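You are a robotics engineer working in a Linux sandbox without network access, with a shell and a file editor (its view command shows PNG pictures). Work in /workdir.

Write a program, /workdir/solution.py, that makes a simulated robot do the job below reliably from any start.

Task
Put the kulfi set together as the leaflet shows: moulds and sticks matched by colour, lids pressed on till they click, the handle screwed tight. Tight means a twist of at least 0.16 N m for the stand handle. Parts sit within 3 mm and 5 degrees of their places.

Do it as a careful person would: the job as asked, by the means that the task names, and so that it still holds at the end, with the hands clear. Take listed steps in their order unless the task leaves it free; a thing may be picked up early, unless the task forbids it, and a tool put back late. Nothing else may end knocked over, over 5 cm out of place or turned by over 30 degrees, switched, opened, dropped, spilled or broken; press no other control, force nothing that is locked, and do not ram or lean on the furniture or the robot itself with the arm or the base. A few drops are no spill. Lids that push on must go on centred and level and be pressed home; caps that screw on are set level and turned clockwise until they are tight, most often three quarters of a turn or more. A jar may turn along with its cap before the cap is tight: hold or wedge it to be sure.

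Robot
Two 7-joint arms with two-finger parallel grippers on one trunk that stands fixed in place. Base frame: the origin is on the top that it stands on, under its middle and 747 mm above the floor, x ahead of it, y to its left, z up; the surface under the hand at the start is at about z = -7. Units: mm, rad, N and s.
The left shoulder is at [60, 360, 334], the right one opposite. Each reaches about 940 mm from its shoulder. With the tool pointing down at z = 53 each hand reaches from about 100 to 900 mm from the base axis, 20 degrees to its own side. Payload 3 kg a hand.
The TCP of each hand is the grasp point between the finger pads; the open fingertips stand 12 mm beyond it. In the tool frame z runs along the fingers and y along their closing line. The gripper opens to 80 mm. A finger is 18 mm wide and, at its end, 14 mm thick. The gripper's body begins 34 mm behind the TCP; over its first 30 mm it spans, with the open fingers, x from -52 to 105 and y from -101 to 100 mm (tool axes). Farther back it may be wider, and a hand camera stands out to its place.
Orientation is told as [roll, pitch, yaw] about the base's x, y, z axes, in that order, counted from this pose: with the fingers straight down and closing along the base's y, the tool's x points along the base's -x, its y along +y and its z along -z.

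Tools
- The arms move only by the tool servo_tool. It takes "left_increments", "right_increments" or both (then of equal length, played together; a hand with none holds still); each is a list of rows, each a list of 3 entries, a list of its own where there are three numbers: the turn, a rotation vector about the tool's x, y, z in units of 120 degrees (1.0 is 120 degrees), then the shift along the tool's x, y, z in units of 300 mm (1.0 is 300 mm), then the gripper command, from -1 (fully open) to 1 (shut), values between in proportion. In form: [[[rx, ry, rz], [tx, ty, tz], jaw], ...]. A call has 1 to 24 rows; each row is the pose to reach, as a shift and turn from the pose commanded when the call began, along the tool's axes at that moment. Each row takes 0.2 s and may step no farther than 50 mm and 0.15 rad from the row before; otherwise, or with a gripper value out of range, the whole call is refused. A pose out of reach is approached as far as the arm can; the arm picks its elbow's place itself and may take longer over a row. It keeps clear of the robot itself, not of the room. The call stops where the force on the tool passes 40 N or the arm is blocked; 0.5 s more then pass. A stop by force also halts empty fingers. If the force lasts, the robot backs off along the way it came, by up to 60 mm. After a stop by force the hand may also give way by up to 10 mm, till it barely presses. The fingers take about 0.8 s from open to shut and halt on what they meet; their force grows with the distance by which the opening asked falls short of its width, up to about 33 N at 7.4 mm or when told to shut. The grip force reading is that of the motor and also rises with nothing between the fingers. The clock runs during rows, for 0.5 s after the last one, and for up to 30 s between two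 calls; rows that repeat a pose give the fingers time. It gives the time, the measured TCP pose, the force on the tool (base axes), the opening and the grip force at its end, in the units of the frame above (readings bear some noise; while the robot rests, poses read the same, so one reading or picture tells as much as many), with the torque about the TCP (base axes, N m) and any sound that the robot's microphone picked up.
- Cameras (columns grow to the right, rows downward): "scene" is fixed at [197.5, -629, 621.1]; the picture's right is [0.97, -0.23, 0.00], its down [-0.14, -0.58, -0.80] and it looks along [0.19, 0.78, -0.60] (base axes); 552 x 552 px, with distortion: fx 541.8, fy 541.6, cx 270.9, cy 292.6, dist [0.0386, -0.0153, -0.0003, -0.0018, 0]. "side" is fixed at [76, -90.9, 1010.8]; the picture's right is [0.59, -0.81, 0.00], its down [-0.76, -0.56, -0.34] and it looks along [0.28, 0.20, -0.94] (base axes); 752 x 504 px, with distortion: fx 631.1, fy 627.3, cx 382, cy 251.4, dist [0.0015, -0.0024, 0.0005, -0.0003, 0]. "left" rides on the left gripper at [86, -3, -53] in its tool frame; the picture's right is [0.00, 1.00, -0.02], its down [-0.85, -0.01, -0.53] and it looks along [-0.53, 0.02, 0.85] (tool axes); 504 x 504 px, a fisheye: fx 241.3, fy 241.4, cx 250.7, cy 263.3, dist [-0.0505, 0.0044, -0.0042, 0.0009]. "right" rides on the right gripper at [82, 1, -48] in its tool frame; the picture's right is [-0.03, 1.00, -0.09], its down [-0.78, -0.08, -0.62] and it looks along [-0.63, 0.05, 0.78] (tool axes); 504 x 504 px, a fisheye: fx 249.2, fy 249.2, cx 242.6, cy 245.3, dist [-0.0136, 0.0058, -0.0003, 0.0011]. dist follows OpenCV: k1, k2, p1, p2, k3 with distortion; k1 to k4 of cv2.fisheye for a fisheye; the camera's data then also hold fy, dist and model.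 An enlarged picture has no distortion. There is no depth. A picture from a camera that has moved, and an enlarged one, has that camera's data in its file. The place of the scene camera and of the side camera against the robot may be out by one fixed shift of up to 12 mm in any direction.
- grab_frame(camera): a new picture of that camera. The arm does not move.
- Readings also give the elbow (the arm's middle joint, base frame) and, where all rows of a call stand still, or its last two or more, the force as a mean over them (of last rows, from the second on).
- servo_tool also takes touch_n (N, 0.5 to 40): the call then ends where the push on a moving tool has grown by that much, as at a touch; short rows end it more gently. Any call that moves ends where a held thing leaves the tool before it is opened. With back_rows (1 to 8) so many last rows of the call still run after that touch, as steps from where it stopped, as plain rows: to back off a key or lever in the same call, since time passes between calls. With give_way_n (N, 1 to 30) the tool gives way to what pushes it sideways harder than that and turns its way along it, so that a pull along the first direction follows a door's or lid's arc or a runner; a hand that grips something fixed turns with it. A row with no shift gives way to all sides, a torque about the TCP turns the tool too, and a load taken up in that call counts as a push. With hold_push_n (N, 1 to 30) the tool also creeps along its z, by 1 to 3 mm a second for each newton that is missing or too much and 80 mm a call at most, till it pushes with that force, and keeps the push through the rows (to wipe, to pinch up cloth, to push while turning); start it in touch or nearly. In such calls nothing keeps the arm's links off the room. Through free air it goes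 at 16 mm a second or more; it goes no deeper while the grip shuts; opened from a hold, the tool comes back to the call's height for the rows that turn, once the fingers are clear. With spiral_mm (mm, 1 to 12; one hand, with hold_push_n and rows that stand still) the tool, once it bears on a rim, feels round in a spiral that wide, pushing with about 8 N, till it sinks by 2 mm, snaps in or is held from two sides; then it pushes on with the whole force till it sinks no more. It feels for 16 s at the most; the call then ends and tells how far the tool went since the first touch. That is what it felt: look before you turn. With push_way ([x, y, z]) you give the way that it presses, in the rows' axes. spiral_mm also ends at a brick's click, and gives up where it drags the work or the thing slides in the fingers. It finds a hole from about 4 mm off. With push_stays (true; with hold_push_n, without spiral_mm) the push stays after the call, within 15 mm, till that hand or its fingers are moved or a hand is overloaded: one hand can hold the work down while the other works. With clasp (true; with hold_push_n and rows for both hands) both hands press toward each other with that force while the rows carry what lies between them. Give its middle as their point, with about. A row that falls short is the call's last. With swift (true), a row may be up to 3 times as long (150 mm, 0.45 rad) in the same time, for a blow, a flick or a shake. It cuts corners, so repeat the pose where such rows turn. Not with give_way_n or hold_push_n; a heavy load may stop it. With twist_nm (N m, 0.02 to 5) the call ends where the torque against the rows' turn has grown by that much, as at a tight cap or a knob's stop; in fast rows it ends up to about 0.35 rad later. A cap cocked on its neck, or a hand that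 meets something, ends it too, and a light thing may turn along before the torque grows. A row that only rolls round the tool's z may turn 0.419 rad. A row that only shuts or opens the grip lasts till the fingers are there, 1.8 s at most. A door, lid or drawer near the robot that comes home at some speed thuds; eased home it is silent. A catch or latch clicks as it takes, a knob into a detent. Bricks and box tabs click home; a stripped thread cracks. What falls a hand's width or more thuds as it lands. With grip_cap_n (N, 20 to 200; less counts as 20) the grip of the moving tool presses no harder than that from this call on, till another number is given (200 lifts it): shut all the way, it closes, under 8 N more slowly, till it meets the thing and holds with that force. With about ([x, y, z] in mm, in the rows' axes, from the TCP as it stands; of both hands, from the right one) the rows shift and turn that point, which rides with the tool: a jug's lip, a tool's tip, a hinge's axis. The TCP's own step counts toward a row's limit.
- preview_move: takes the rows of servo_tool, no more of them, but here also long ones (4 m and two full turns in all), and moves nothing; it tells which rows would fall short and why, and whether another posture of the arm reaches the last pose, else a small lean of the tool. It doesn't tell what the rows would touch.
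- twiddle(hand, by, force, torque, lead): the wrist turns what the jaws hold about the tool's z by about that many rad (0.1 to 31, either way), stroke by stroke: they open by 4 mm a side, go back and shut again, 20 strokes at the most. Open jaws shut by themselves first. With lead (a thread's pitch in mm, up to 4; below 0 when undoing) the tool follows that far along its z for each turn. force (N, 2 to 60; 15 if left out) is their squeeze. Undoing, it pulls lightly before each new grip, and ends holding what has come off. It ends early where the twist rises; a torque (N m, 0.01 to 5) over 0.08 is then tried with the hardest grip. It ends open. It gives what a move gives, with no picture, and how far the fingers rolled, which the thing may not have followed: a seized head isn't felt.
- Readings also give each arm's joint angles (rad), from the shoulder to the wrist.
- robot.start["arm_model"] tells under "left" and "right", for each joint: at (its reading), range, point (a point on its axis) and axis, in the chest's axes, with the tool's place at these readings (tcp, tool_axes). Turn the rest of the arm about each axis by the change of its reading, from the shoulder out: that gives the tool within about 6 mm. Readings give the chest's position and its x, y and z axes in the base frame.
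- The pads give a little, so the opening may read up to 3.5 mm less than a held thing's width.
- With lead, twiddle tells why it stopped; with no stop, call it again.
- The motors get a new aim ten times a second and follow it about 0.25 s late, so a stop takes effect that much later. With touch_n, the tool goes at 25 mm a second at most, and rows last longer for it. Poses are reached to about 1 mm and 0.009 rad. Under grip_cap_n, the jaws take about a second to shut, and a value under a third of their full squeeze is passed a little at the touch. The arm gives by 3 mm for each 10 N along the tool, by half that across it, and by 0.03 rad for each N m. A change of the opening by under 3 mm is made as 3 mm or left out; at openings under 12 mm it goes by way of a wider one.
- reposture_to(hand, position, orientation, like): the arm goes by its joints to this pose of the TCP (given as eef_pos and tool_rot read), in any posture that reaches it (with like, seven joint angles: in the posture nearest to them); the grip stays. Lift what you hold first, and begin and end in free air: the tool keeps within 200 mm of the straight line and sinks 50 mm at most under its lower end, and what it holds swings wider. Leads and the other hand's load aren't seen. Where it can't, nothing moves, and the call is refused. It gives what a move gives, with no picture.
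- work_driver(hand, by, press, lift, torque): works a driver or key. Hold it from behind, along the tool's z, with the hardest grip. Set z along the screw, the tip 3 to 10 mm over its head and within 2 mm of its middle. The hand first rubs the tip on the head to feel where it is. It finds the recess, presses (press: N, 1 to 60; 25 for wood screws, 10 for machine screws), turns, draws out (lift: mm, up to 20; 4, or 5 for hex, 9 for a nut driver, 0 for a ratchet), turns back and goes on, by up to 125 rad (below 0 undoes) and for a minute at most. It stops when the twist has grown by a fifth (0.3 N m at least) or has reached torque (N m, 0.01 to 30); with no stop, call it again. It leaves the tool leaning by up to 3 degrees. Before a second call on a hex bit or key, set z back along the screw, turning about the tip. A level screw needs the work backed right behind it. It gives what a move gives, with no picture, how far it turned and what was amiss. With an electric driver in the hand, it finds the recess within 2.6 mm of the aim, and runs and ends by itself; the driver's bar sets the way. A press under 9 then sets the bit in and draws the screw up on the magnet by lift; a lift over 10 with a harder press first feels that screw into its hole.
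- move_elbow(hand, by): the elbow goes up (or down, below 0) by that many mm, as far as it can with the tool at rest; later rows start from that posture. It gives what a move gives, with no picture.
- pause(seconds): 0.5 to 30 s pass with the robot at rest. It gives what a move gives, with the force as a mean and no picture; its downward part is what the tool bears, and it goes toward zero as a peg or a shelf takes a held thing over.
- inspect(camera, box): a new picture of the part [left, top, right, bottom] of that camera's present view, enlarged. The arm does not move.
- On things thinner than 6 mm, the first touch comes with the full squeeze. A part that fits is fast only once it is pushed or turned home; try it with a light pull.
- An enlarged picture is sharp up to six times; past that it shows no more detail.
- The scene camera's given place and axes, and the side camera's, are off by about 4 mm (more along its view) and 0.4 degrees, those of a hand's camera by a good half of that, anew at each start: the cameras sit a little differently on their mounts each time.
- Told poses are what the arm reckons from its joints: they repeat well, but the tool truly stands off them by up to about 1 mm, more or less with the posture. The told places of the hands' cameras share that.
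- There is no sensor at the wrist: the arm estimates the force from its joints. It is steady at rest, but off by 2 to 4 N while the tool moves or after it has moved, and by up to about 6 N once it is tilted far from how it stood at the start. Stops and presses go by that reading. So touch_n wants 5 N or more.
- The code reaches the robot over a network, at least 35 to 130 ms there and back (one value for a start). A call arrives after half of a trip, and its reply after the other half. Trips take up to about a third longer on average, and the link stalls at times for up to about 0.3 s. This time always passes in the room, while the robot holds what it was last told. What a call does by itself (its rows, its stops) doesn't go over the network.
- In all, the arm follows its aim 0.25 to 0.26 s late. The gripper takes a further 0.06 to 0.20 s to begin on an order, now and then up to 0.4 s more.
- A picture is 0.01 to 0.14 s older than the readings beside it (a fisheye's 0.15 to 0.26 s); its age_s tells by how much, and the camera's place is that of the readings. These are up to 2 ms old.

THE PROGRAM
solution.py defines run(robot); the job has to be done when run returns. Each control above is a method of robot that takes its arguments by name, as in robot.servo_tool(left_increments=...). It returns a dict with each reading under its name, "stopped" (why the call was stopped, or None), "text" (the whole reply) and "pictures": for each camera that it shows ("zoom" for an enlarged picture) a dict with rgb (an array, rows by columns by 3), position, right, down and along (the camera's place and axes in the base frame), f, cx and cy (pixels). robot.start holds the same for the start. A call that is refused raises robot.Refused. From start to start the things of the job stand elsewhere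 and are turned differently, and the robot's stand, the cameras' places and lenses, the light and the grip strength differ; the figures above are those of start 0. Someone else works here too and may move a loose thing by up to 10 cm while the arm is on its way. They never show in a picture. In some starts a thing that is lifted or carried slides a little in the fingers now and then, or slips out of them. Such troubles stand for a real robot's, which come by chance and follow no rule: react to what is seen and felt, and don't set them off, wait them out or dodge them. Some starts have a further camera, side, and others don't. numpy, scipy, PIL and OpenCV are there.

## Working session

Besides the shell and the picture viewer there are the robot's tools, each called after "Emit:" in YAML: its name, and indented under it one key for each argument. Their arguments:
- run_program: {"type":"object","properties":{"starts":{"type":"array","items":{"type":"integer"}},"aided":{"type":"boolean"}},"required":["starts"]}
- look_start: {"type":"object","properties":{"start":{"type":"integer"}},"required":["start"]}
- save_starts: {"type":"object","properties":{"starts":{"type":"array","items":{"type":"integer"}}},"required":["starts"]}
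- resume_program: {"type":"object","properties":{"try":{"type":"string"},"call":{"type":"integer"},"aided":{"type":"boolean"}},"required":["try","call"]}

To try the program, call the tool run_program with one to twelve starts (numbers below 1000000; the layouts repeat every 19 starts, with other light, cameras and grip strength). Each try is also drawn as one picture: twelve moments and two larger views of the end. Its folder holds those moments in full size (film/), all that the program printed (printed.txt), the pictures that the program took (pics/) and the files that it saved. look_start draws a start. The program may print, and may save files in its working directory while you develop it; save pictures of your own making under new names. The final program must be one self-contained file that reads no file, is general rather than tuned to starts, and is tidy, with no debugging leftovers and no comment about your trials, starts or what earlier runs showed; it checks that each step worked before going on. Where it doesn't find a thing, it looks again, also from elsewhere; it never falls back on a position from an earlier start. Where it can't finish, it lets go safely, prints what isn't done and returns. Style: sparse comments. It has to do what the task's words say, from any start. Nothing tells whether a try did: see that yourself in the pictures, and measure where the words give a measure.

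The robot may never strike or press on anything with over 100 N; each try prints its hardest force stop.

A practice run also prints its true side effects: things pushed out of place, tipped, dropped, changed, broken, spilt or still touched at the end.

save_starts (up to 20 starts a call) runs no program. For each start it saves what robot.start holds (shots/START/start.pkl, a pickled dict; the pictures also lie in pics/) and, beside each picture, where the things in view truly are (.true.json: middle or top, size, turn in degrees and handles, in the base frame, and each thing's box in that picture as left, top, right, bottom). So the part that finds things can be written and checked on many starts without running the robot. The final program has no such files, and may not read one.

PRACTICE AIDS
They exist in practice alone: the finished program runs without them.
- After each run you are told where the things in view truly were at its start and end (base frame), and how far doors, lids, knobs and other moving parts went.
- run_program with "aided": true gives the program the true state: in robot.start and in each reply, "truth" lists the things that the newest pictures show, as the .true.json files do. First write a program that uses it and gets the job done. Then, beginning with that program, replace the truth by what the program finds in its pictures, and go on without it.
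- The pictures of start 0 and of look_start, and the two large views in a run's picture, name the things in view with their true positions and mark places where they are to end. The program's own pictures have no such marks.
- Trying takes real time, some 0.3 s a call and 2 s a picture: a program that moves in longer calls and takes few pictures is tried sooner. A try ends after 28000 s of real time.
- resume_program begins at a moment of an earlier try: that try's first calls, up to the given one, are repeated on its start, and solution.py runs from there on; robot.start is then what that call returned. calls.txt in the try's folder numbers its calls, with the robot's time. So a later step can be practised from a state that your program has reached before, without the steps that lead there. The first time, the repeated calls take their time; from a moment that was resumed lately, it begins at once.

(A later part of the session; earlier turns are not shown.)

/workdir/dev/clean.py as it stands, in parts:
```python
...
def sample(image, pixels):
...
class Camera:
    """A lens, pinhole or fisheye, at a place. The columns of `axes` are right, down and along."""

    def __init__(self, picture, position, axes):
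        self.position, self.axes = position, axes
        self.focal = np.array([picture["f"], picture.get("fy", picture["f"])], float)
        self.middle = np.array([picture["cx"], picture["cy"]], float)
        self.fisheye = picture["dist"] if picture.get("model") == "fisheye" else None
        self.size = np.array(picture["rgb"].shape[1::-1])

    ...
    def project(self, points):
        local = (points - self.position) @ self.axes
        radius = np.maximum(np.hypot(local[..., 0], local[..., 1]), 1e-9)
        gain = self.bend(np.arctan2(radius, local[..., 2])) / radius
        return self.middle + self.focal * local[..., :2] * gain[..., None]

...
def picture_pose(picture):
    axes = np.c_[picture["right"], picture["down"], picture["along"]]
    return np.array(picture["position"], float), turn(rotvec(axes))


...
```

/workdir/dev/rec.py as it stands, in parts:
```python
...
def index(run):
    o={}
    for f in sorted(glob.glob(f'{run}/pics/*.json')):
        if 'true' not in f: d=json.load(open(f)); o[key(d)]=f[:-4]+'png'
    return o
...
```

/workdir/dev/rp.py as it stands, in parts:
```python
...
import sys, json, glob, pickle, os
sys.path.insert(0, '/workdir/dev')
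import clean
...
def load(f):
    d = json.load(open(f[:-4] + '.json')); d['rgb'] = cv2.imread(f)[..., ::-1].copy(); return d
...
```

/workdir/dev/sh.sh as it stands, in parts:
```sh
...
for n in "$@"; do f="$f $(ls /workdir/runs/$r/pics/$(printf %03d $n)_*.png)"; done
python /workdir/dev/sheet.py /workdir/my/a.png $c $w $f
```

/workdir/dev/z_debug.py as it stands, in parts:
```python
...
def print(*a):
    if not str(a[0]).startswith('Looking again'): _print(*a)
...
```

Emit:
run_program:
  starts: [1020,1021,1022,1023,1024,1025,1026,1027,1028,1029]

```text
start 1020: the program ran to its end; ended at 1733 s after 1022 calls; force stops 0; side effects: none; picture: runs/052_start1020/film.png
truly, at the start (base frame, mm): kulfi stand middle [313.0, 197.0, 39.0], turned -79.0 degrees; yellow kulfi mould middle [312.0, 465.0, 42.0], turned 65.0 degrees; yellow kulfi stick middle [459.0, -6.0, 60.0], turned -85.0 degrees; green kulfi mould middle [233.0, 471.0, 42.0], turned 11.0 degrees; green kulfi stick middle [468.0, -99.0, 60.0], turned -85.0 degrees; pink kulfi mould middle [214.0, 390.0, 42.0], turned -171.0 degrees; pink kulfi stick middle [454.0, 41.0, 60.0], turned -85.0 degrees; yellow kulfi mould middle [303.0, 389.0, 42.0], turned -49.0 degrees; yellow kulfi stick middle [472.0, -146.0, 60.0], turned -85.0 degrees; green kulfi mould middle [217.0, 572.0, 42.0], turned -19.0 degrees; green kulfi stick middle [477.0, -193.0, 60.0], turned -85.0 degrees; pink kulfi mould middle [284.0, 564.0, 42.0], turned 116.0 degrees; pink kulfi stick middle [463.0, -53.0, 60.0], turned -85.0 degrees; stand handle middle [411.0, 466.0, 48.0], turned 132.0 degrees; mould lid middle [379.0, -77.0, 7.0], turned 51.0 degrees; mould lid middle [252.0, 15.0, 7.0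], turned -73.0 degrees
truly, at the end (base frame, mm): kulfi stand middle [314.0, 197.0, 39.0], turned -79.0 degrees; yellow kulfi mould middle [326.0, 130.0, 47.0], turned -1.0 degrees; yellow kulfi stick middle [301.0, 263.0, 82.0], turned 14.0 degrees; green kulfi mould middle [249.0, 220.0, 47.0], turned -103.0 degrees; green kulfi stick middle [378.0, 174.0, 82.0], turned -91.0 degrees; pink kulfi mould middle [263.0, 152.0, 47.0], turned 110.0 degrees; pink kulfi stick middle [263.0, 152.0, 82.0], turned -38.0 degrees; yellow kulfi mould middle [301.0, 263.0, 47.0], turned 87.0 degrees; yellow kulfi stick middle [326.0, 130.0, 82.0], turned -52.0 degrees; green kulfi mould middle [378.0, 174.0, 47.0], turned -118.0 degrees; green kulfi stick middle [250.0, 220.0, 82.0], turned 15.0 degrees; pink kulfi mould middle [366.0, 241.0, 47.0], turned 77.0 degrees; pink kulfi stick middle [366.0, 241.0, 82.0], turned -71.0 degrees; stand handle middle [314.0, 197.0, 124.0], turned -49.0 degrees; mould lid middle [263.0, 152.0, 92.0], turned 113.0 degrees; mould lid middle [366.0, 241.0, 92.0], turned -60.0 degrees
Looking again: the green mould slipped out of the fingers.
The kulfi set is assembled.

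start 1021: the program ran to its end; ended at 1682 s after 966 calls; force stops 0; side effects: none; picture: runs/052_start1021/film.png
truly, at the start (base frame, mm): kulfi stand middle [305.0, 163.0, 38.0], turned -81.0 degrees; yellow kulfi mould middle [360.0, 347.0, 41.0], turned -11.0 degrees; yellow kulfi stick middle [439.0, -12.0, 56.0], turned -79.0 degrees; green kulfi mould middle [301.0, 520.0, 41.0], turned 154.0 degrees; green kulfi stick middle [453.0, -93.0, 56.0], turned -79.0 degrees; pink kulfi mould middle [267.0, 353.0, 41.0], turned 146.0 degrees; pink kulfi stick middle [430.0, 28.0, 56.0], turned -79.0 degrees; yellow kulfi mould middle [264.0, 428.0, 41.0], turned 137.0 degrees; yellow kulfi stick middle [461.0, -132.0, 56.0], turned -79.0 degrees; green kulfi mould middle [396.0, 510.0, 41.0], turned 99.0 degrees; green kulfi stick middle [467.0, -173.0, 56.0], turned -79.0 degrees; pink kulfi mould middle [368.0, 432.0, 41.0], turned 157.0 degrees; pink kulfi stick middle [445.0, -53.0, 56.0], turned -79.0 degrees; stand handle middle [455.0, 367.0, 46.0], turned -133.0 degrees; mould lid middle [366.0, -86.0, 9.0], turned -90.0 degrees; mould lid middle [263.0, -38.0, 9.0], turned -95.0 degrees
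truly, at the end (base frame, mm): kulfi stand middle [309.0, 167.0, 38.0], turned -102.0 degrees; yellow kulfi mould middle [297.0, 109.0, 44.0], turned -72.0 degrees; yellow kulfi stick middle [298.0, 109.0, 75.0], turned -111.0 degrees; green kulfi mould middle [353.0, 128.0, 44.0], turned 151.0 degrees; green kulfi stick middle [265.0, 208.0, 75.0], turned -10.0 degrees; pink kulfi mould middle [252.0, 150.0, 44.0], turned -19.0 degrees; pink kulfi stick middle [252.0, 150.0, 75.0], turned 39.0 degrees; yellow kulfi mould middle [321.0, 226.0, 44.0], turned 175.0 degrees; yellow kulfi stick middle [321.0, 227.0, 75.0], turned -86.0 degrees; green kulfi mould middle [265.0, 208.0, 44.0], turned 61.0 degrees; green kulfi stick middle [353.0, 128.0, 75.0], turned -63.0 degrees; pink kulfi mould middle [366.0, 186.0, 44.0], turned 117.0 degrees; pink kulfi stick middle [367.0, 186.0, 75.0], turned -50.0 degrees; stand handle middle [309.0, 167.0, 112.0], turned 41.0 degrees; mould lid middle [265.0, 208.0, 84.0], turned -7.0 degrees; mould lid middle [321.0, 226.0, 84.0], turned -100.0 degrees
Looking again: the stand is not where it was.
The kulfi set is assembled.

start 1022: the program ran to its end; ended at 1442 s after 890 calls; force stops 0; side effects: none; picture: runs/052_start1022/film.png
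truly, at the start (base frame, mm): kulfi stand middle [353.0, 187.0, 43.0], turned -178.0 degrees; yellow kulfi mould middle [317.0, 482.0, 46.0], turned -57.0 degrees; yellow kulfi stick middle [476.0, -3.0, 63.0], turned -81.0 degrees; green kulfi mould middle [365.0, 392.0, 46.0], turned -140.0 degrees; green kulfi stick middle [490.0, -92.0, 63.0], turned -81.0 degrees; pink kulfi mould middle [223.0, 566.0, 46.0], turned 0.0 degrees; pink kulfi stick middle [469.0, 41.0, 63.0], turned -81.0 degrees; yellow kulfi mould middle [257.0, 463.0, 46.0], turned -30.0 degrees; yellow kulfi stick middle [497.0, -137.0, 63.0], turned -81.0 degrees; green kulfi mould middle [311.0, 569.0, 46.0], turned 142.0 degrees; green kulfi stick middle [504.0, -181.0, 63.0], turned -81.0 degrees; pink kulfi mould middle [255.0, 394.0, 46.0], turned 57.0 degrees; pink kulfi stick middle [483.0, -48.0, 63.0], turned -81.0 degrees; stand handle middle [429.0, 478.0, 51.0], turned 147.0 degrees; mould lid middle [397.0, -100.0, 12.0], turned 45.0 degrees; mould lid middle [286.0, -28.0, 12.0], turned -99.0 degrees
truly, at the end (base frame, mm): kulfi stand middle [354.0, 187.0, 43.0], turned 180.0 degrees; yellow kulfi mould middle [419.0, 187.0, 50.0], turned -116.0 degrees; yellow kulfi stick middle [289.0, 187.0, 84.0], turned 64.0 degrees; green kulfi mould middle [386.0, 244.0, 50.0], turned -134.0 degrees; green kulfi stick middle [320.0, 131.0, 84.0], turned -57.0 degrees; pink kulfi mould middle [322.0, 244.0, 50.0], turned -9.0 degrees; pink kulfi stick middle [386.0, 130.0, 84.0], turned -75.0 degrees; yellow kulfi mould middle [288.0, 187.0, 50.0], turned -180.0 degrees; yellow kulfi stick middle [418.0, 187.0, 84.0], turned -28.0 degrees; green kulfi mould middle [320.0, 131.0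, 50.0], turned 30.0 degrees; green kulfi stick middle [386.0, 244.0, 84.0], turned -67.0 degrees; pink kulfi mould middle [385.0, 130.0, 50.0], turned -11.0 degrees; pink kulfi stick middle [323.0, 244.0, 84.0], turned -44.0 degrees; stand handle middle [354.0, 187.0, 124.0], turned -25.0 degrees; mould lid middle [288.0, 187.0, 94.0], turned 157.0 degrees; mould lid middle [419.0, 187.0, 94.0], turned -69.0 degrees
Looking again: the white lid is not where it was.
The kulfi set is assembled.

start 1023: the program ran to its end; ended at 1474 s after 888 calls; force stops 0; side effects: none; picture: runs/052_start1023/film.png
truly, at the start (base frame, mm): kulfi stand middle [349.0, 120.0, 39.0], turned -83.0 degrees; yellow kulfi mould middle [314.0, -173.0, 42.0], turned -150.0 degrees; yellow kulfi stick middle [507.0, 499.0, 59.0], turned -93.0 degrees; green kulfi mould middle [260.0, -151.0, 42.0], turned 21.0 degrees; green kulfi stick middle [503.0, 412.0, 59.0], turned -93.0 degrees; pink kulfi mould middle [267.0, -234.0, 42.0], turned -57.0 degrees; pink kulfi stick middle [510.0, 543.0, 59.0], turned -93.0 degrees; yellow kulfi mould middle [332.0, -72.0, 42.0], turned 90.0 degrees; yellow kulfi stick middle [502.0, 368.0, 59.0], turned -93.0 degrees; green kulfi mould middle [283.0, -35.0, 42.0], turned -104.0 degrees; green kulfi stick middle [499.0, 325.0, 59.0], turned -93.0 degrees; pink kulfi mould middle [332.0, -270.0, 42.0], turned 84.0 degrees; pink kulfi stick middle [505.0, 455.0, 59.0], turned -93.0 degrees; stand handle middle [408.0, -186.0, 47.0], turned 149.0 degrees; mould lid middle [397.0, 424.0, 9.0], turned 100.0 degrees; mould lid middle [336.0, 535.0, 9.0], turned -84.0 degrees
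truly, at the end (base frame, mm): kulfi stand middle [349.0, 120.0, 39.0], turned -83.0 degrees; yellow kulfi mould middle [342.0, 183.0, 46.0], turned -106.0 degrees; yellow kulfi stick middle [356.0, 57.0, 79.0], turned 163.0 degrees; green kulfi mould middle [291.0, 145.0, 46.0], turned 172.0 degrees; green kulfi stick middle [408.0, 95.0, 79.0], turned -89.0 degrees; pink kulfi mould middle [400.0, 159.0, 46.0], turned -116.0 degrees; pink kulfi stick middle [400.0, 159.0, 79.0], turned -107.0 degrees; yellow kulfi mould middle [356.0, 57.0, 46.0], turned 114.0 degrees; yellow kulfi stick middle [342.0, 182.0, 79.0], turned -136.0 degrees; green kulfi mould middle [408.0, 95.0, 46.0], turned -141.0 degrees; green kulfi stick middle [292.0, 145.0, 79.0], turned 103.0 degrees; pink kulfi mould middle [298.0, 82.0, 46.0], turned -74.0 degrees; pink kulfi stick middle [298.0, 82.0, 79.0], turned 143.0 degrees; stand handle middle [349.0, 120.0, 118.0], turned 115.0 degrees; mould lid middle [408.0, 95.0, 89.0], turned 40.0 degrees; mould lid middle [400.0, 159.0, 89.0], turned -106.0 degrees
The kulfi set is assembled.

start 1024: the program ran to its end; ended at 1672 s after 998 calls; force stops 0; side effects: none; picture: runs/052_start1024/film.png
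truly, at the start (base frame, mm): kulfi stand middle [304.0, -117.0, 34.0], turned 75.0 degrees; yellow kulfi mould middle [291.0, -273.0, 37.0], turned 159.0 degrees; yellow kulfi stick middle [462.0, 229.0, 53.0], turned -90.0 degrees; green kulfi mould middle [364.0, -300.0, 37.0], turned -153.0 degrees; green kulfi stick middle [463.0, 145.0, 53.0], turned -90.0 degrees; pink kulfi mould middle [257.0, -437.0, 37.0], turned 64.0 degrees; pink kulfi stick middle [461.0, 271.0, 53.0], turned -90.0 degrees; yellow kulfi mould middle [263.0, -349.0, 37.0], turned 47.0 degrees; yellow kulfi stick middle [462.0, 103.0, 53.0], turned -90.0 degrees; green kulfi mould middle [353.0, -448.0, 37.0], turned 122.0 degrees; green kulfi stick middle [462.0, 61.0, 53.0], turned -90.0 degrees; pink kulfi mould middle [349.0, -394.0, 37.0], turned 42.0 degrees; pink kulfi stick middle [462.0, 187.0, 53.0], turned -90.0 degrees; stand handle middle [425.0, -399.0, 42.0], turned 139.0 degrees; mould lid middle [409.0, 157.0, 5.0], turned -69.0 degrees; mould lid middle [280.0, 234.0, 5.0], turned 114.0 degrees
truly, at the end (base frame, mm): kulfi stand middle [304.0, -117.0, 34.0], turned 74.0 degrees; yellow kulfi mould middle [320.0, -58.0, 41.0], turned -170.0 degrees; yellow kulfi stick middle [288.0, -176.0, 72.0], turned -115.0 degrees; green kulfi mould middle [346.0, -161.0, 41.0], turned -168.0 degrees; green kulfi stick middle [346.0, -161.0, 72.0], turned -101.0 degrees; pink kulfi mould middle [245.0, -133.0, 41.0], turned -153.0 degrees; pink kulfi stick middle [363.0, -103.0, 72.0], turned -90.0 degrees; yellow kulfi mould middle [287.0, -176.0, 41.0], turned 15.0 degrees; yellow kulfi stick middle [320.0, -59.0, 72.0], turned -29.0 degrees; green kulfi mould middle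 [261.0, -73.0, 41.0], turned -82.0 degrees; green kulfi stick middle [262.0, -73.0, 72.0], turned -35.0 degrees; pink kulfi mould middle [363.0, -103.0, 41.0], turned 169.0 degrees; pink kulfi stick middle [244.0, -132.0, 72.0], turned 156.0 degrees; stand handle middle [304.0, -117.0, 110.0], turned 65.0 degrees; mould lid middle [245.0, -133.0, 82.0], turned -106.0 degrees; mould lid middle [346.0, -161.0, 82.0], turned 1.0 degrees
Looking again: the green mould is not where it was.
The kulfi set is assembled.

start 1025: the program ran to its end; ended at 1697 s after 967 calls; force stops 0; side effects: none; picture: runs/052_start1025/film.png
truly, at the start (base frame, mm): kulfi stand middle [340.0, 130.0, 44.0], turned -99.0 degrees; yellow kulfi mould middle [269.0, 384.0, 47.0], turned -133.0 degrees; yellow kulfi stick middle [487.0, -82.0, 64.0], turned -89.0 degrees; green kulfi mould middle [303.0, 476.0, 47.0], turned -79.0 degrees; green kulfi stick middle [489.0, -173.0, 64.0], turned -89.0 degrees; pink kulfi mould middle [294.0, 319.0, 47.0], turned 90.0 degrees; pink kulfi stick middle [486.0, -34.0, 64.0], turned -89.0 degrees; yellow kulfi mould middle [370.0, 467.0, 47.0], turned -12.0 degrees; yellow kulfi stick middle [491.0, -220.0, 64.0], turned -89.0 degrees; green kulfi mould middle [360.0, 324.0, 47.0], turned 142.0 degrees; green kulfi stick middle [490.0, -268.0, 64.0], turned -89.0 degrees; pink kulfi mould middle [377.0, 382.0, 47.0], turned 105.0 degrees; pink kulfi stick middle [488.0, -128.0, 64.0], turned -89.0 degrees; stand handle middle [468.0, 346.0, 52.0], turned -154.0 degrees; mould lid middle [401.0, -164.0, 12.0], turned -129.0 degrees; mould lid middle [274.0, -73.0, 12.0], turned 164.0 degrees
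truly, at the end (base frame, mm): kulfi stand middle [340.0, 130.0, 44.0], turned -99.0 degrees; yellow kulfi mould middle [350.0, 196.0, 51.0], turned -32.0 degrees; yellow kulfi stick middle [330.0, 64.0, 86.0], turned -117.0 degrees; green kulfi mould middle [392.0, 88.0, 51.0], turned -140.0 degrees; green kulfi stick middle [288.0, 173.0, 86.0], turned 65.0 degrees; pink kulfi mould middle [277.0, 107.0, 51.0], turned -98.0 degrees; pink kulfi stick middle [277.0, 107.0, 86.0], turned 107.0 degrees; yellow kulfi mould middle [329.0, 64.0, 51.0], turned -88.0 degrees; yellow kulfi stick middle [351.0, 197.0, 86.0], turned -30.0 degrees; green kulfi mould middle [288.0, 173.0, 51.0], turned -1.0 degrees; green kulfi stick middle [392.0, 88.0, 86.0], turned -106.0 degrees; pink kulfi mould middle [403.0, 154.0, 51.0], turned 47.0 degrees; pink kulfi stick middle [404.0, 154.0, 86.0], turned -86.0 degrees; stand handle middle [340.0, 130.0, 127.0], turned -77.0 degrees; mould lid middle [403.0, 154.0, 96.0], turned -97.0 degrees; mould lid middle [392.0, 88.0, 96.0], turned -136.0 degrees
Looking again: the yellow mould is not where it was.
The kulfi set is assembled.

start 1026: the program ran to its end; ended at 1510 s after 878 calls; force stops 0; side effects: none; picture: runs/052_start1026/film.png
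truly, at the start (base frame, mm): kulfi stand middle [300.0, 173.0, 35.0], turned -106.0 degrees; yellow kulfi mould middle [272.0, 309.0, 38.0], turned -29.0 degrees; yellow kulfi stick middle [455.0, -49.0, 53.0], turned -94.0 degrees; green kulfi mould middle [385.0, 516.0, 38.0], turned 75.0 degrees; green kulfi stick middle [451.0, -135.0, 53.0], turned -94.0 degrees; pink kulfi mould middle [253.0, 530.0, 38.0], turned -145.0 degrees; pink kulfi stick middle [459.0, -8.0, 53.0], turned -94.0 degrees; yellow kulfi mould middle [263.0, 432.0, 38.0], turned -12.0 degrees; yellow kulfi stick middle [448.0, -176.0, 53.0], turned -94.0 degrees; green kulfi mould middle [361.0, 348.0, 38.0], turned -81.0 degrees; green kulfi stick middle [445.0, -219.0, 53.0], turned -94.0 degrees; pink kulfi mould middle [412.0, 418.0, 38.0], turned 82.0 degrees; pink kulfi stick middle [454.0, -91.0, 53.0], turned -94.0 degrees; stand handle middle [465.0, 389.0, 43.0], turned 29.0 degrees; mould lid middle [347.0, -88.0, 5.0], turned -54.0 degrees; mould lid middle [260.0, -33.0, 5.0], turned -8.0 degrees
truly, at the end (base frame, mm): kulfi stand middle [299.0, 173.0, 35.0], turned -106.0 degrees; yellow kulfi mould middle [281.0, 114.0, 41.0], turned -127.0 degrees; yellow kulfi stick middle [317.0, 233.0, 73.0], turned -101.0 degrees; green kulfi mould middle [342.0, 129.0, 41.0], turned -37.0 degrees; green kulfi stick middle [342.0, 129.0, 73.0], turned -47.0 degrees; pink kulfi mould middle [239.0, 158.0, 41.0], turned 81.0 degrees; pink kulfi stick middle [239.0, 158.0, 73.0], turned 29.0 degrees; yellow kulfi mould middle [316.0, 233.0, 41.0], turned -19.0 degrees; yellow kulfi stick middle [282.0, 115.0, 73.0], turned 110.0 degrees; green kulfi mould middle [257.0, 218.0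, 41.0], turned -145.0 degrees; green kulfi stick middle [257.0, 218.0, 73.0], turned -31.0 degrees; pink kulfi mould middle [359.0, 187.0, 41.0], turned 44.0 degrees; pink kulfi stick middle [359.0, 187.0, 73.0], turned -100.0 degrees; stand handle middle [299.0, 173.0, 111.0], turned -152.0 degrees; mould lid middle [257.0, 218.0, 82.0], turned 13.0 degrees; mould lid middle [316.0, 233.0, 82.0], turned -24.0 degrees
The kulfi set is assembled.

start 1027: the program ran to its end; ended at 1459 s after 882 calls; force stops 0; side effects: none; picture: runs/052_start1027/film.png
truly, at the start (base frame, mm): kulfi stand middle [282.0, 198.0, 41.0], turned 96.0 degrees; yellow kulfi mould middle [253.0, 457.0, 45.0], turned -45.0 degrees; yellow kulfi stick middle [462.0, -22.0, 62.0], turned -89.0 degrees; green kulfi mould middle [343.0, 555.0, 45.0], turned 39.0 degrees; green kulfi stick middle [461.0, -114.0, 62.0], turned -89.0 degrees; pink kulfi mould middle [375.0, 441.0, 45.0], turned 137.0 degrees; pink kulfi stick middle [459.0, 24.0, 62.0], turned -89.0 degrees; yellow kulfi mould middle [341.0, 364.0, 45.0], turned -132.0 degrees; yellow kulfi stick middle [464.0, -159.0, 62.0], turned -89.0 degrees; green kulfi mould middle [283.0, 379.0, 45.0], turned 61.0 degrees; green kulfi stick middle [466.0, -208.0, 62.0], turned -89.0 degrees; pink kulfi mould middle [284.0, 546.0, 45.0], turned 127.0 degrees; pink kulfi stick middle [461.0, -69.0, 62.0], turned -89.0 degrees; stand handle middle [465.0, 431.0, 50.0], turned -21.0 degrees; mould lid middle [383.0, -102.0, 9.0], turned -92.0 degrees; mould lid middle [268.0, -6.0, 9.0], turned 84.0 degrees
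truly, at the end (base frame, mm): kulfi stand middle [282.0, 199.0, 41.0], turned 96.0 degrees; yellow kulfi mould middle [276.0, 266.0, 49.0], turned -53.0 degrees; yellow kulfi stick middle [276.0, 265.0, 83.0], turned -12.0 degrees; green kulfi mould middle [343.0, 170.0, 49.0], turned 16.0 degrees; green kulfi stick middle [343.0, 170.0, 83.0], turned -132.0 degrees; pink kulfi mould middle [227.0, 160.0, 49.0], turned 31.0 degrees; pink kulfi stick middle [228.0, 160.0, 83.0], turned -60.0 degrees; yellow kulfi mould middle [288.0, 131.0, 49.0], turned -163.0 degrees; yellow kulfi stick middle [288.0, 131.0, 83.0], turned -82.0 degrees; green kulfi mould middle [220.0, 226.0, 49.0], turned 46.0 degrees; green kulfi stick middle [220.0, 226.0, 83.0], turned 8.0 degrees; pink kulfi mould middle [336.0, 238.0, 49.0], turned 82.0 degrees; pink kulfi stick middle [336.0, 238.0, 83.0], turned -67.0 degrees; stand handle middle [282.0, 199.0, 125.0], turned 120.0 degrees; mould lid middle [227.0, 160.0, 94.0], turned 73.0 degrees; mould lid middle [336.0, 238.0, 94.0], turned 92.0 degrees
The kulfi set is assembled.

start 1028: the program ran to its end; ended at 1432 s after 861 calls; force stops 0; side effects: none; picture: runs/052_start1028/film.png
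truly, at the start (base frame, mm): kulfi stand middle [389.0, 212.0, 46.0], turned -69.0 degrees; yellow kulfi mould middle [406.0, 463.0, 48.0], turned -60.0 degrees; yellow kulfi stick middle [446.0, -23.0, 66.0], turned -89.0 degrees; green kulfi mould middle [310.0, 484.0, 48.0], turned -74.0 degrees; green kulfi stick middle [448.0, -117.0, 66.0], turned -89.0 degrees; pink kulfi mould middle [277.0, 568.0, 48.0], turned -70.0 degrees; pink kulfi stick middle [445.0, 24.0, 66.0], turned -89.0 degrees; yellow kulfi mould middle [315.0, 391.0, 48.0], turned -79.0 degrees; yellow kulfi stick middle [449.0, -165.0, 66.0], turned -89.0 degrees; green kulfi mould middle [378.0, 579.0, 48.0], turned -92.0 degrees; green kulfi stick middle [450.0, -212.0, 66.0], turned -89.0 degrees; pink kulfi mould middle [380.0, 376.0, 48.0], turned -131.0 degrees; pink kulfi stick middle [447.0, -70.0, 66.0], turned -89.0 degrees; stand handle middle [485.0, 441.0, 54.0], turned -81.0 degrees; mould lid middle [326.0, -91.0, 13.0], turned -115.0 degrees; mould lid middle [235.0, -7.0, 13.0], turned 151.0 degrees
truly, at the end (base frame, mm): kulfi stand middle [389.0, 213.0, 46.0], turned -69.0 degrees; yellow kulfi mould middle [413.0, 149.0, 53.0], turned -98.0 degrees; yellow kulfi stick middle [413.0, 149.0, 88.0], turned -75.0 degrees; green kulfi mould middle [322.0, 223.0, 53.0], turned 141.0 degrees; green kulfi stick middle [456.0, 201.0, 88.0], turned -68.0 degrees; pink kulfi mould middle [345.0, 160.0, 53.0], turned 71.0 degrees; pink kulfi stick middle [346.0, 161.0, 88.0], turned -45.0 degrees; yellow kulfi mould middle [365.0, 276.0, 53.0], turned -163.0 degrees; yellow kulfi stick middle [366.0, 276.0, 88.0], turned -68.0 degrees; green kulfi mould middle [456.0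, 201.0, 53.0], turned -167.0 degrees; green kulfi stick middle [322.0, 224.0, 88.0], turned -71.0 degrees; pink kulfi mould middle [432.0, 266.0, 53.0], turned -125.0 degrees; pink kulfi stick middle [432.0, 265.0, 88.0], turned -38.0 degrees; stand handle middle [389.0, 213.0, 130.0], turned 57.0 degrees; mould lid middle [432.0, 266.0, 99.0], turned -49.0 degrees; mould lid middle [456.0, 201.0, 99.0], turned 172.0 degrees
The kulfi set is assembled.

start 1029: the program ran to its end; ended at 1406 s after 822 calls; force stops 0; side effects: none; picture: runs/052_start1029/film.png
truly, at the start (base frame, mm): kulfi stand middle [322.0, 139.0, 33.0], turned -73.0 degrees; yellow kulfi mould middle [290.0, 348.0, 36.0], turned -11.0 degrees; yellow kulfi stick middle [444.0, -68.0, 51.0], turned -90.0 degrees; green kulfi mould middle [366.0, 334.0, 36.0], turned 129.0 degrees; green kulfi stick middle [442.0, -151.0, 51.0], turned -90.0 degrees; pink kulfi mould middle [401.0, 451.0, 36.0], turned -125.0 degrees; pink kulfi stick middle [443.0, -28.0, 51.0], turned -90.0 degrees; yellow kulfi mould middle [344.0, 528.0, 36.0], turned -57.0 degrees; yellow kulfi stick middle [443.0, -191.0, 51.0], turned -90.0 degrees; green kulfi mould middle [331.0, 396.0, 36.0], turned 33.0 degrees; green kulfi stick middle [444.0, -234.0, 51.0], turned -90.0 degrees; pink kulfi mould middle [408.0, 524.0, 36.0], turned 121.0 degrees; pink kulfi stick middle [443.0, -108.0, 51.0], turned -90.0 degrees; stand handle middle [477.0, 383.0, 41.0], turned 0.0 degrees; mould lid middle [346.0, -111.0, 4.0], turned -14.0 degrees; mould lid middle [274.0, -25.0, 4.0], turned -118.0 degrees
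truly, at the end (base frame, mm): kulfi stand middle [321.0, 140.0, 33.0], turned -74.0 degrees; yellow kulfi mould middle [304.0, 198.0, 40.0], turned 19.0 degrees; yellow kulfi stick middle [339.0, 82.0, 70.0], turned -86.0 degrees; green kulfi mould middle [263.0, 155.0, 40.0], turned 63.0 degrees; green kulfi stick middle [380.0, 125.0, 70.0], turned -77.0 degrees; pink kulfi mould middle [280.0, 96.0, 40.0], turned 153.0 degrees; pink kulfi stick middle [281.0, 96.0, 70.0], turned -150.0 degrees; yellow kulfi mould middle [339.0, 82.0, 40.0], turned -115.0 degrees; yellow kulfi stick middle [304.0, 199.0, 70.0], turned -66.0 degrees; green kulfi mould middle [380.0, 125.0, 40.0], turned -64.0 degrees; green kulfi stick middle [263.0, 155.0, 70.0], turned 30.0 degrees; pink kulfi mould middle [364.0, 183.0, 40.0], turned 99.0 degrees; pink kulfi stick middle [364.0, 183.0, 70.0], turned -45.0 degrees; stand handle middle [321.0, 140.0, 108.0], turned -108.0 degrees; mould lid middle [304.0, 198.0, 80.0], turned 39.0 degrees; mould lid middle [339.0, 82.0, 80.0], turned -103.0 degrees
The kulfi set is assembled.
```

```bash
cd /workdir; ls runs/052_start1021/film; python - <<'E'
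import cv2,glob,numpy as np
for f in sorted(glob.glob('runs/052_start1021/film/*'))[-3:]: print(f,cv2.imread(f).shape)
E
grep -n twiddle runs/052_start1021/calls.txt; sed -n '/def push_home/,/def assemble/p' dev/e_job.py; ls runs/052_start1021/pics | tail -5
```

```text
00_0s.png
01_34s.png
02_77s.png
03_139s.png
04_204s.png
05_395s.png
06_556s.png
07_767s.png
08_1002s.png
09_1235s.png
10_1441s.png
11_1682s.png
runs/052_start1021/film/09_1235s.png (400, 640, 3)
runs/052_start1021/film/10_1441s.png (400, 640, 3)
runs/052_start1021/film/11_1682s.png (400, 640, 3)
153:153 254.7 s twiddle
154:154 306.2 s twiddle
155:155 333.0 s twiddle
    def push_home(self, arm, place):
        """Lowers the held part into its seat by touch. Tells whether it got there."""
        kind, depth = arm.held.kind, self.depth(arm.held)
        if not arm.feel(place - 7 * UP, 6, gentle=min(depth, 6) + 13):
            return False
        short = arm.place[2] - place[2]
        if kind == "handle":
            return short < depth - 3
        if kind == "lid":
            for force in (24, 31, 36):
                if arm.clicked or short > depth - 1:
                    break
                arm.feel(arm.place - 19 * UP, force, gentle=19)
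            return arm.clicked or arm.place[2] - place[2] < 0.8
        if kind == "stick" and short < depth - 8:
            arm.feel(place - 10 * UP, 14, gentle=19)
            return arm.place[2] - place[2] < 2.5
        return short < 1.6

    def finish(self, arm, ring):
        """Lets go of a part that has gone into its seat, and checks that it is home."""
        kind = arm.held.kind
        self.loose.append(self.stand.seat(kind, ring))
        if kind == "handle":
            self.screw_tight(arm)
        else:
            self.secured.add((kind, ring))
            self.release(arm)
        self.locate_stand(arm, arm.look(), 4)
        part = self.locate(arm, self.stand.seat(kind, ring), 2, lean=0.03)
        self.loose.pop()
        self.book(part)

    def screw_tight(self, arm):
        upright = turn(swing(arm.axes[:, 2], -UP)) @ arm.axes
        knob = arm.carried().foot[2] + GRIP_SITES["handle"][0][0] * self.stand.scale + PAD_MIDDLE
        centred = np.r_[self.stand.foot[:2], knob]
        arm.held = None
        if np.linalg.norm(centred - arm.place) > 2 or arm.axes[2, 2] > -np.cos(0.03):
            arm.set_jaws(arm.grip.width + GRASP_PLAY)
            arm.move(centred, upright, 10)
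        for _ in range(4):
            arm.twiddle(12, TIGHT_TORQUE)
            if arm.reply["stopped"]:
                break
        tight = "torque asked" in (arm.reply["stopped"] or "")
        arm.set_jaws(arm.grip.width + 2 * GRASP_PLAY)
        if tight:
            self.secured.add(("handle", None))
        else:
            arm.move(arm.place, upright)
        arm.move(arm.place + 45 * UP, step=15)

    def assemble(self):
991_right.png
992_zoom.json
992_zoom.png
996_zoom.json
996_zoom.png
```

```bash
cd /workdir && python - <<'E'
import cv2,glob,numpy as np
im=cv2.imread('runs/052_start1021/film.png'); print(im.shape)
fs=sorted(glob.glob('runs/052_start1021/film/*'))
ims=[cv2.imread(f) for f in fs[:6]]
cv2.imwrite('my/a.png',np.vstack([np.hstack(ims[:3]),np.hstack(ims[3:])]))
E
```

```text
(1000, 1280, 3)
```

View /workdir/runs/052_start1021/film.png

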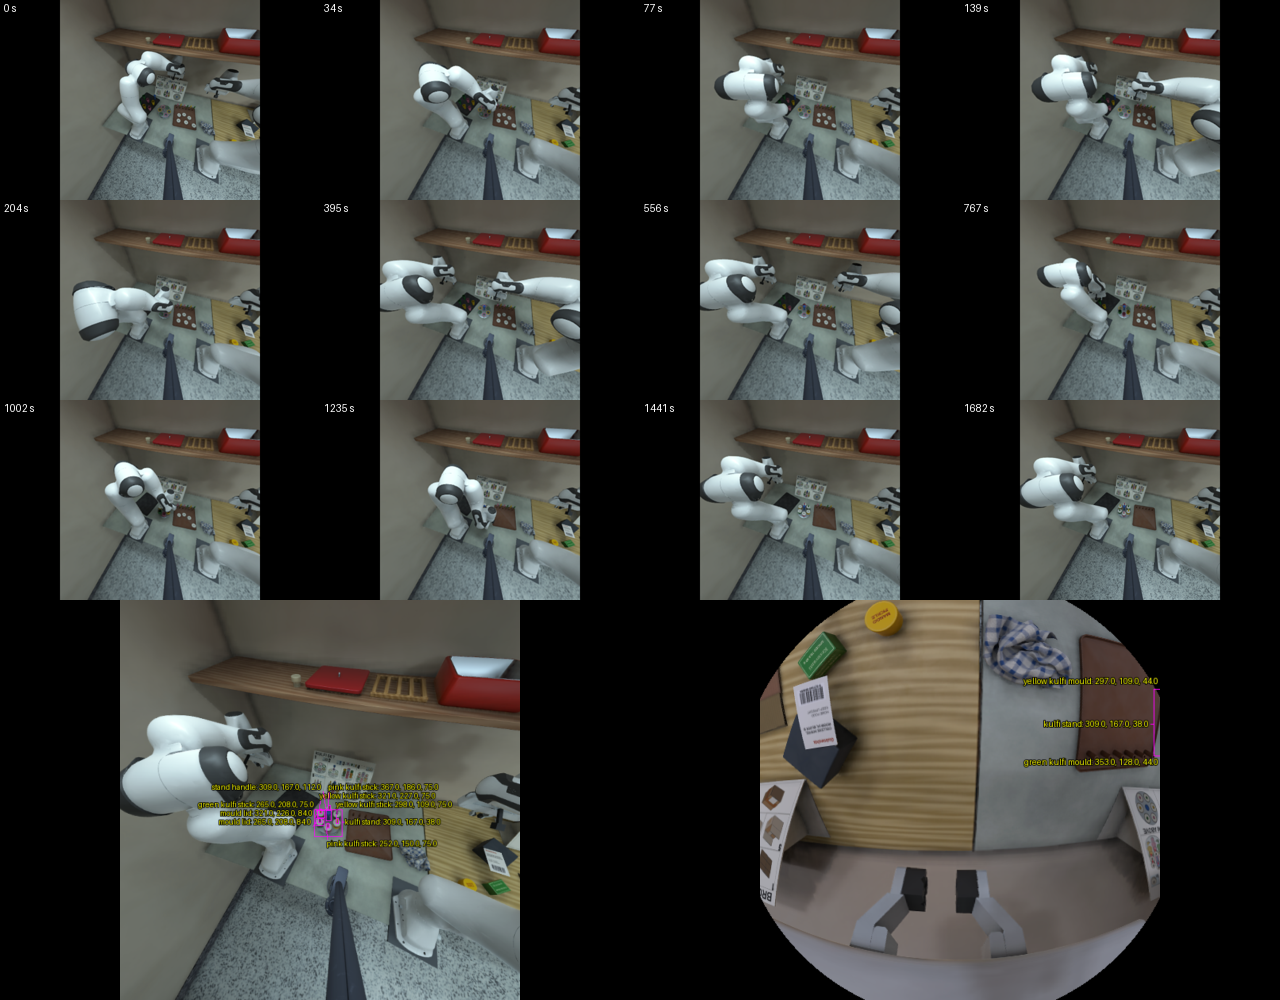

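```bash
cd /workdir && ls runs/052_start1021/pics | grep png | awk -F_ '$1>135 && $1<185' | tr '\n' ' '; sed -n 148,162p runs/052_start1021/calls.txt | tr '\n' ';'; for s in $(seq 1020 1029); do grep -A1 twiddle runs/052_start$s/calls.txt | awk '{printf "%s ",$2}'; echo; done; cat > dev/yaw.py <<'E'
import sys,json,glob; sys.path.insert(0,'/workdir/dev')
from clean import *
run=sys.argv[1]; cx,cy,z=map(float,sys.argv[2].split(',')); a,b=map(int,sys.argv[3].split(','))
tiles=[]
for f in sorted(glob.glob(run+'/pics/*.json'),key=lambda f:int(f.split('/')[-1].split('_')[0])):
    n=int(f.split('/')[-1].split('_')[0])
    if not a<=n<=b or 'zoom' in f: continue
    p=json.load(open(f)); p['rgb']=cv2.imread(f[:-4]+'png'); c=Camera(p,*picture_pose(p))
    xs=np.arange(cx+110,cx-110,-.7); ys=np.arange(cy+110,cy-110,-.7)
    g=np.stack(np.broadcast_arrays(xs[:,None],ys[None],z),-1)
    im=np.clip(np.ascontiguousarray(sample(p['rgb'],c.project(g)))*1.3,0,255).astype(np.uint8)
    cv2.putText(im,f.split('/')[-1][:-5],(5,16),0,.5,(0,0,255),2); tiles.append(im)
cv2.imwrite('/workdir/my/a.png',np.hstack(tiles[:5]))
E
python dev/yaw.py runs/052_start1021 307,165,45 135,185
python - <<'E'
import cv2,glob,numpy as np
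T=[]
for s in range(1020,1030):
    fs=sorted([f for f in glob.glob(f'runs/052_start{s}/pics/*.png') if 'zoom' not in f],key=lambda f:int(f.split('/')[-1].split('_')[0]))
    im=cv2.resize(cv2.imread(fs[-1])[30:400,70:440],(380,380)); cv2.putText(im,str(s),(5,18),0,.6,(0,0,255),2); T.append(im)
cv2.imwrite('my/b.png',np.vstack([np.hstack(T[:5]),np.hstack(T[5:])]))
E
```

```text
138_left.png 144_left.png 149_left.png 156_left.png 157_zoom.png 160_zoom.png 171_left.png 172_zoom.png 175_zoom.png 176_zoom.png 148 208.5 s pause;149 208.6 s inspect;150 208.9 s inspect;151 209.8 s servo_tool;152 212.5 s servo_tool;153 254.7 s twiddle;154 306.2 s twiddle;155 333.0 s twiddle;156 334.1 s servo_tool;157 335.7 s servo_tool;158 336.9 s pause;159 337.1 s grab_frame;160 338.1 s servo_tool;161 343.1 s servo_tool;162 345.2 s servo_tool;320.4 363.2 398.3 399.5 
254.7 306.2 333.0 334.1 
244.3 291.9 292.9 
257.3 311.8 328.8 329.8 
304.0 345.0 346.1 
246.7 299.8 338.6 339.8 
313.8 368.6 394.1 395.1 
316.5 365.6 366.6 
249.3 299.4 300.4 
254.4 307.1 332.5 333.6 
```

View /workdir/my/a.png

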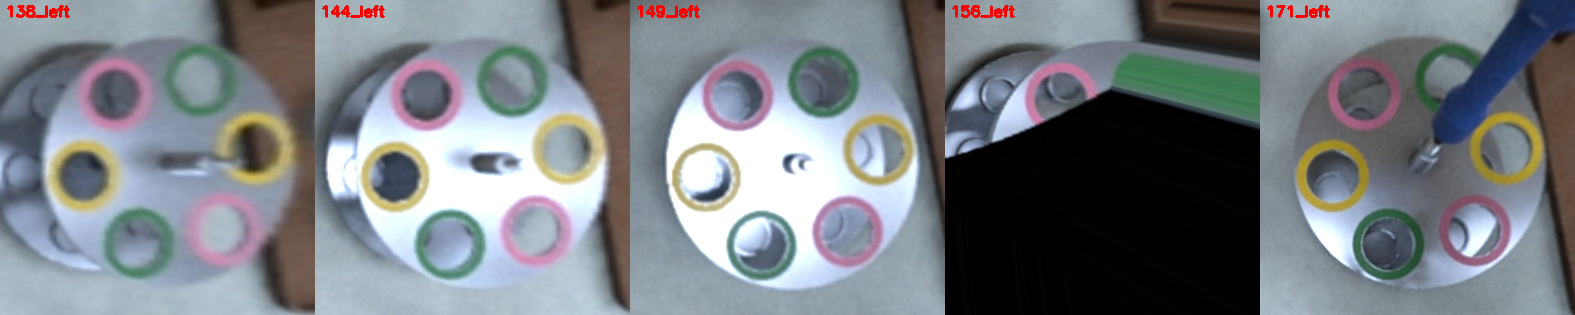

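View /workdir/my/b.png

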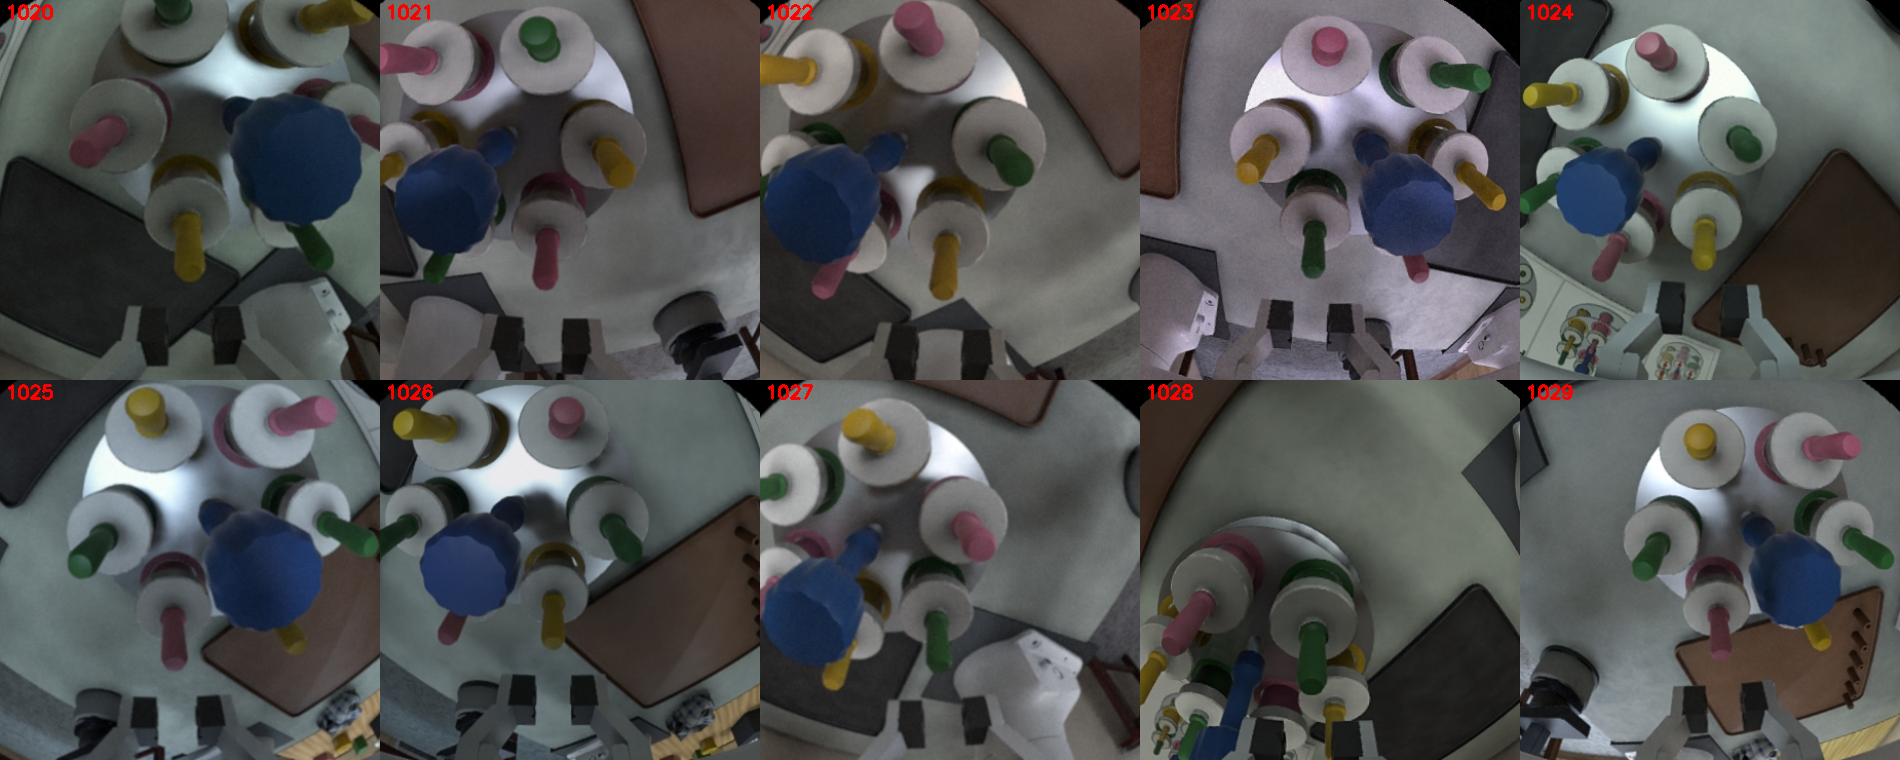

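```bash
cd /workdir && cat > dev/yaw.py <<'E'
import sys,json,glob; sys.path.insert(0,'/workdir/dev')
from clean import *
run=sys.argv[1]; cx,cy,z=map(float,sys.argv[2].split(',')); a,b=map(int,sys.argv[3].split(',')); N=int(sys.argv[4])
tiles=[]
for f in sorted(glob.glob(run+'/pics/*.json'),key=lambda f:int(f.split('/')[-1].split('_')[0])):
    n=int(f.split('/')[-1].split('_')[0])
    if not a<=n<=b or 'zoom' in f: continue
    p=json.load(open(f))
    if np.hypot(p['position'][0]-cx,p['position'][1]-cy)>140: continue
    p['rgb']=cv2.imread(f[:-4]+'png'); c=Camera(p,*picture_pose(p))
    xs=np.arange(cx+110,cx-110,-1.); ys=np.arange(cy+110,cy-110,-1.)
    g=np.stack(np.broadcast_arrays(xs[:,None],ys[None],z),-1)
    im=np.clip(np.ascontiguousarray(sample(p['rgb'],c.project(g)))*1.3,0,255).astype(np.uint8)
    cv2.putText(im,f.split('/')[-1][:-5],(5,16),0,.5,(0,0,255),2); tiles.append(im)
print(len(tiles))
tiles=[tiles[int(i)] for i in np.linspace(0,len(tiles)-1,N)]
cv2.imwrite('/workdir/my/a.png',np.vstack([np.hstack(tiles[i:i+7]) for i in range(0,N,7)]))
E
python dev/yaw.py runs/052_start1021 307,165,60 171,1100 21
```

```text
44
```

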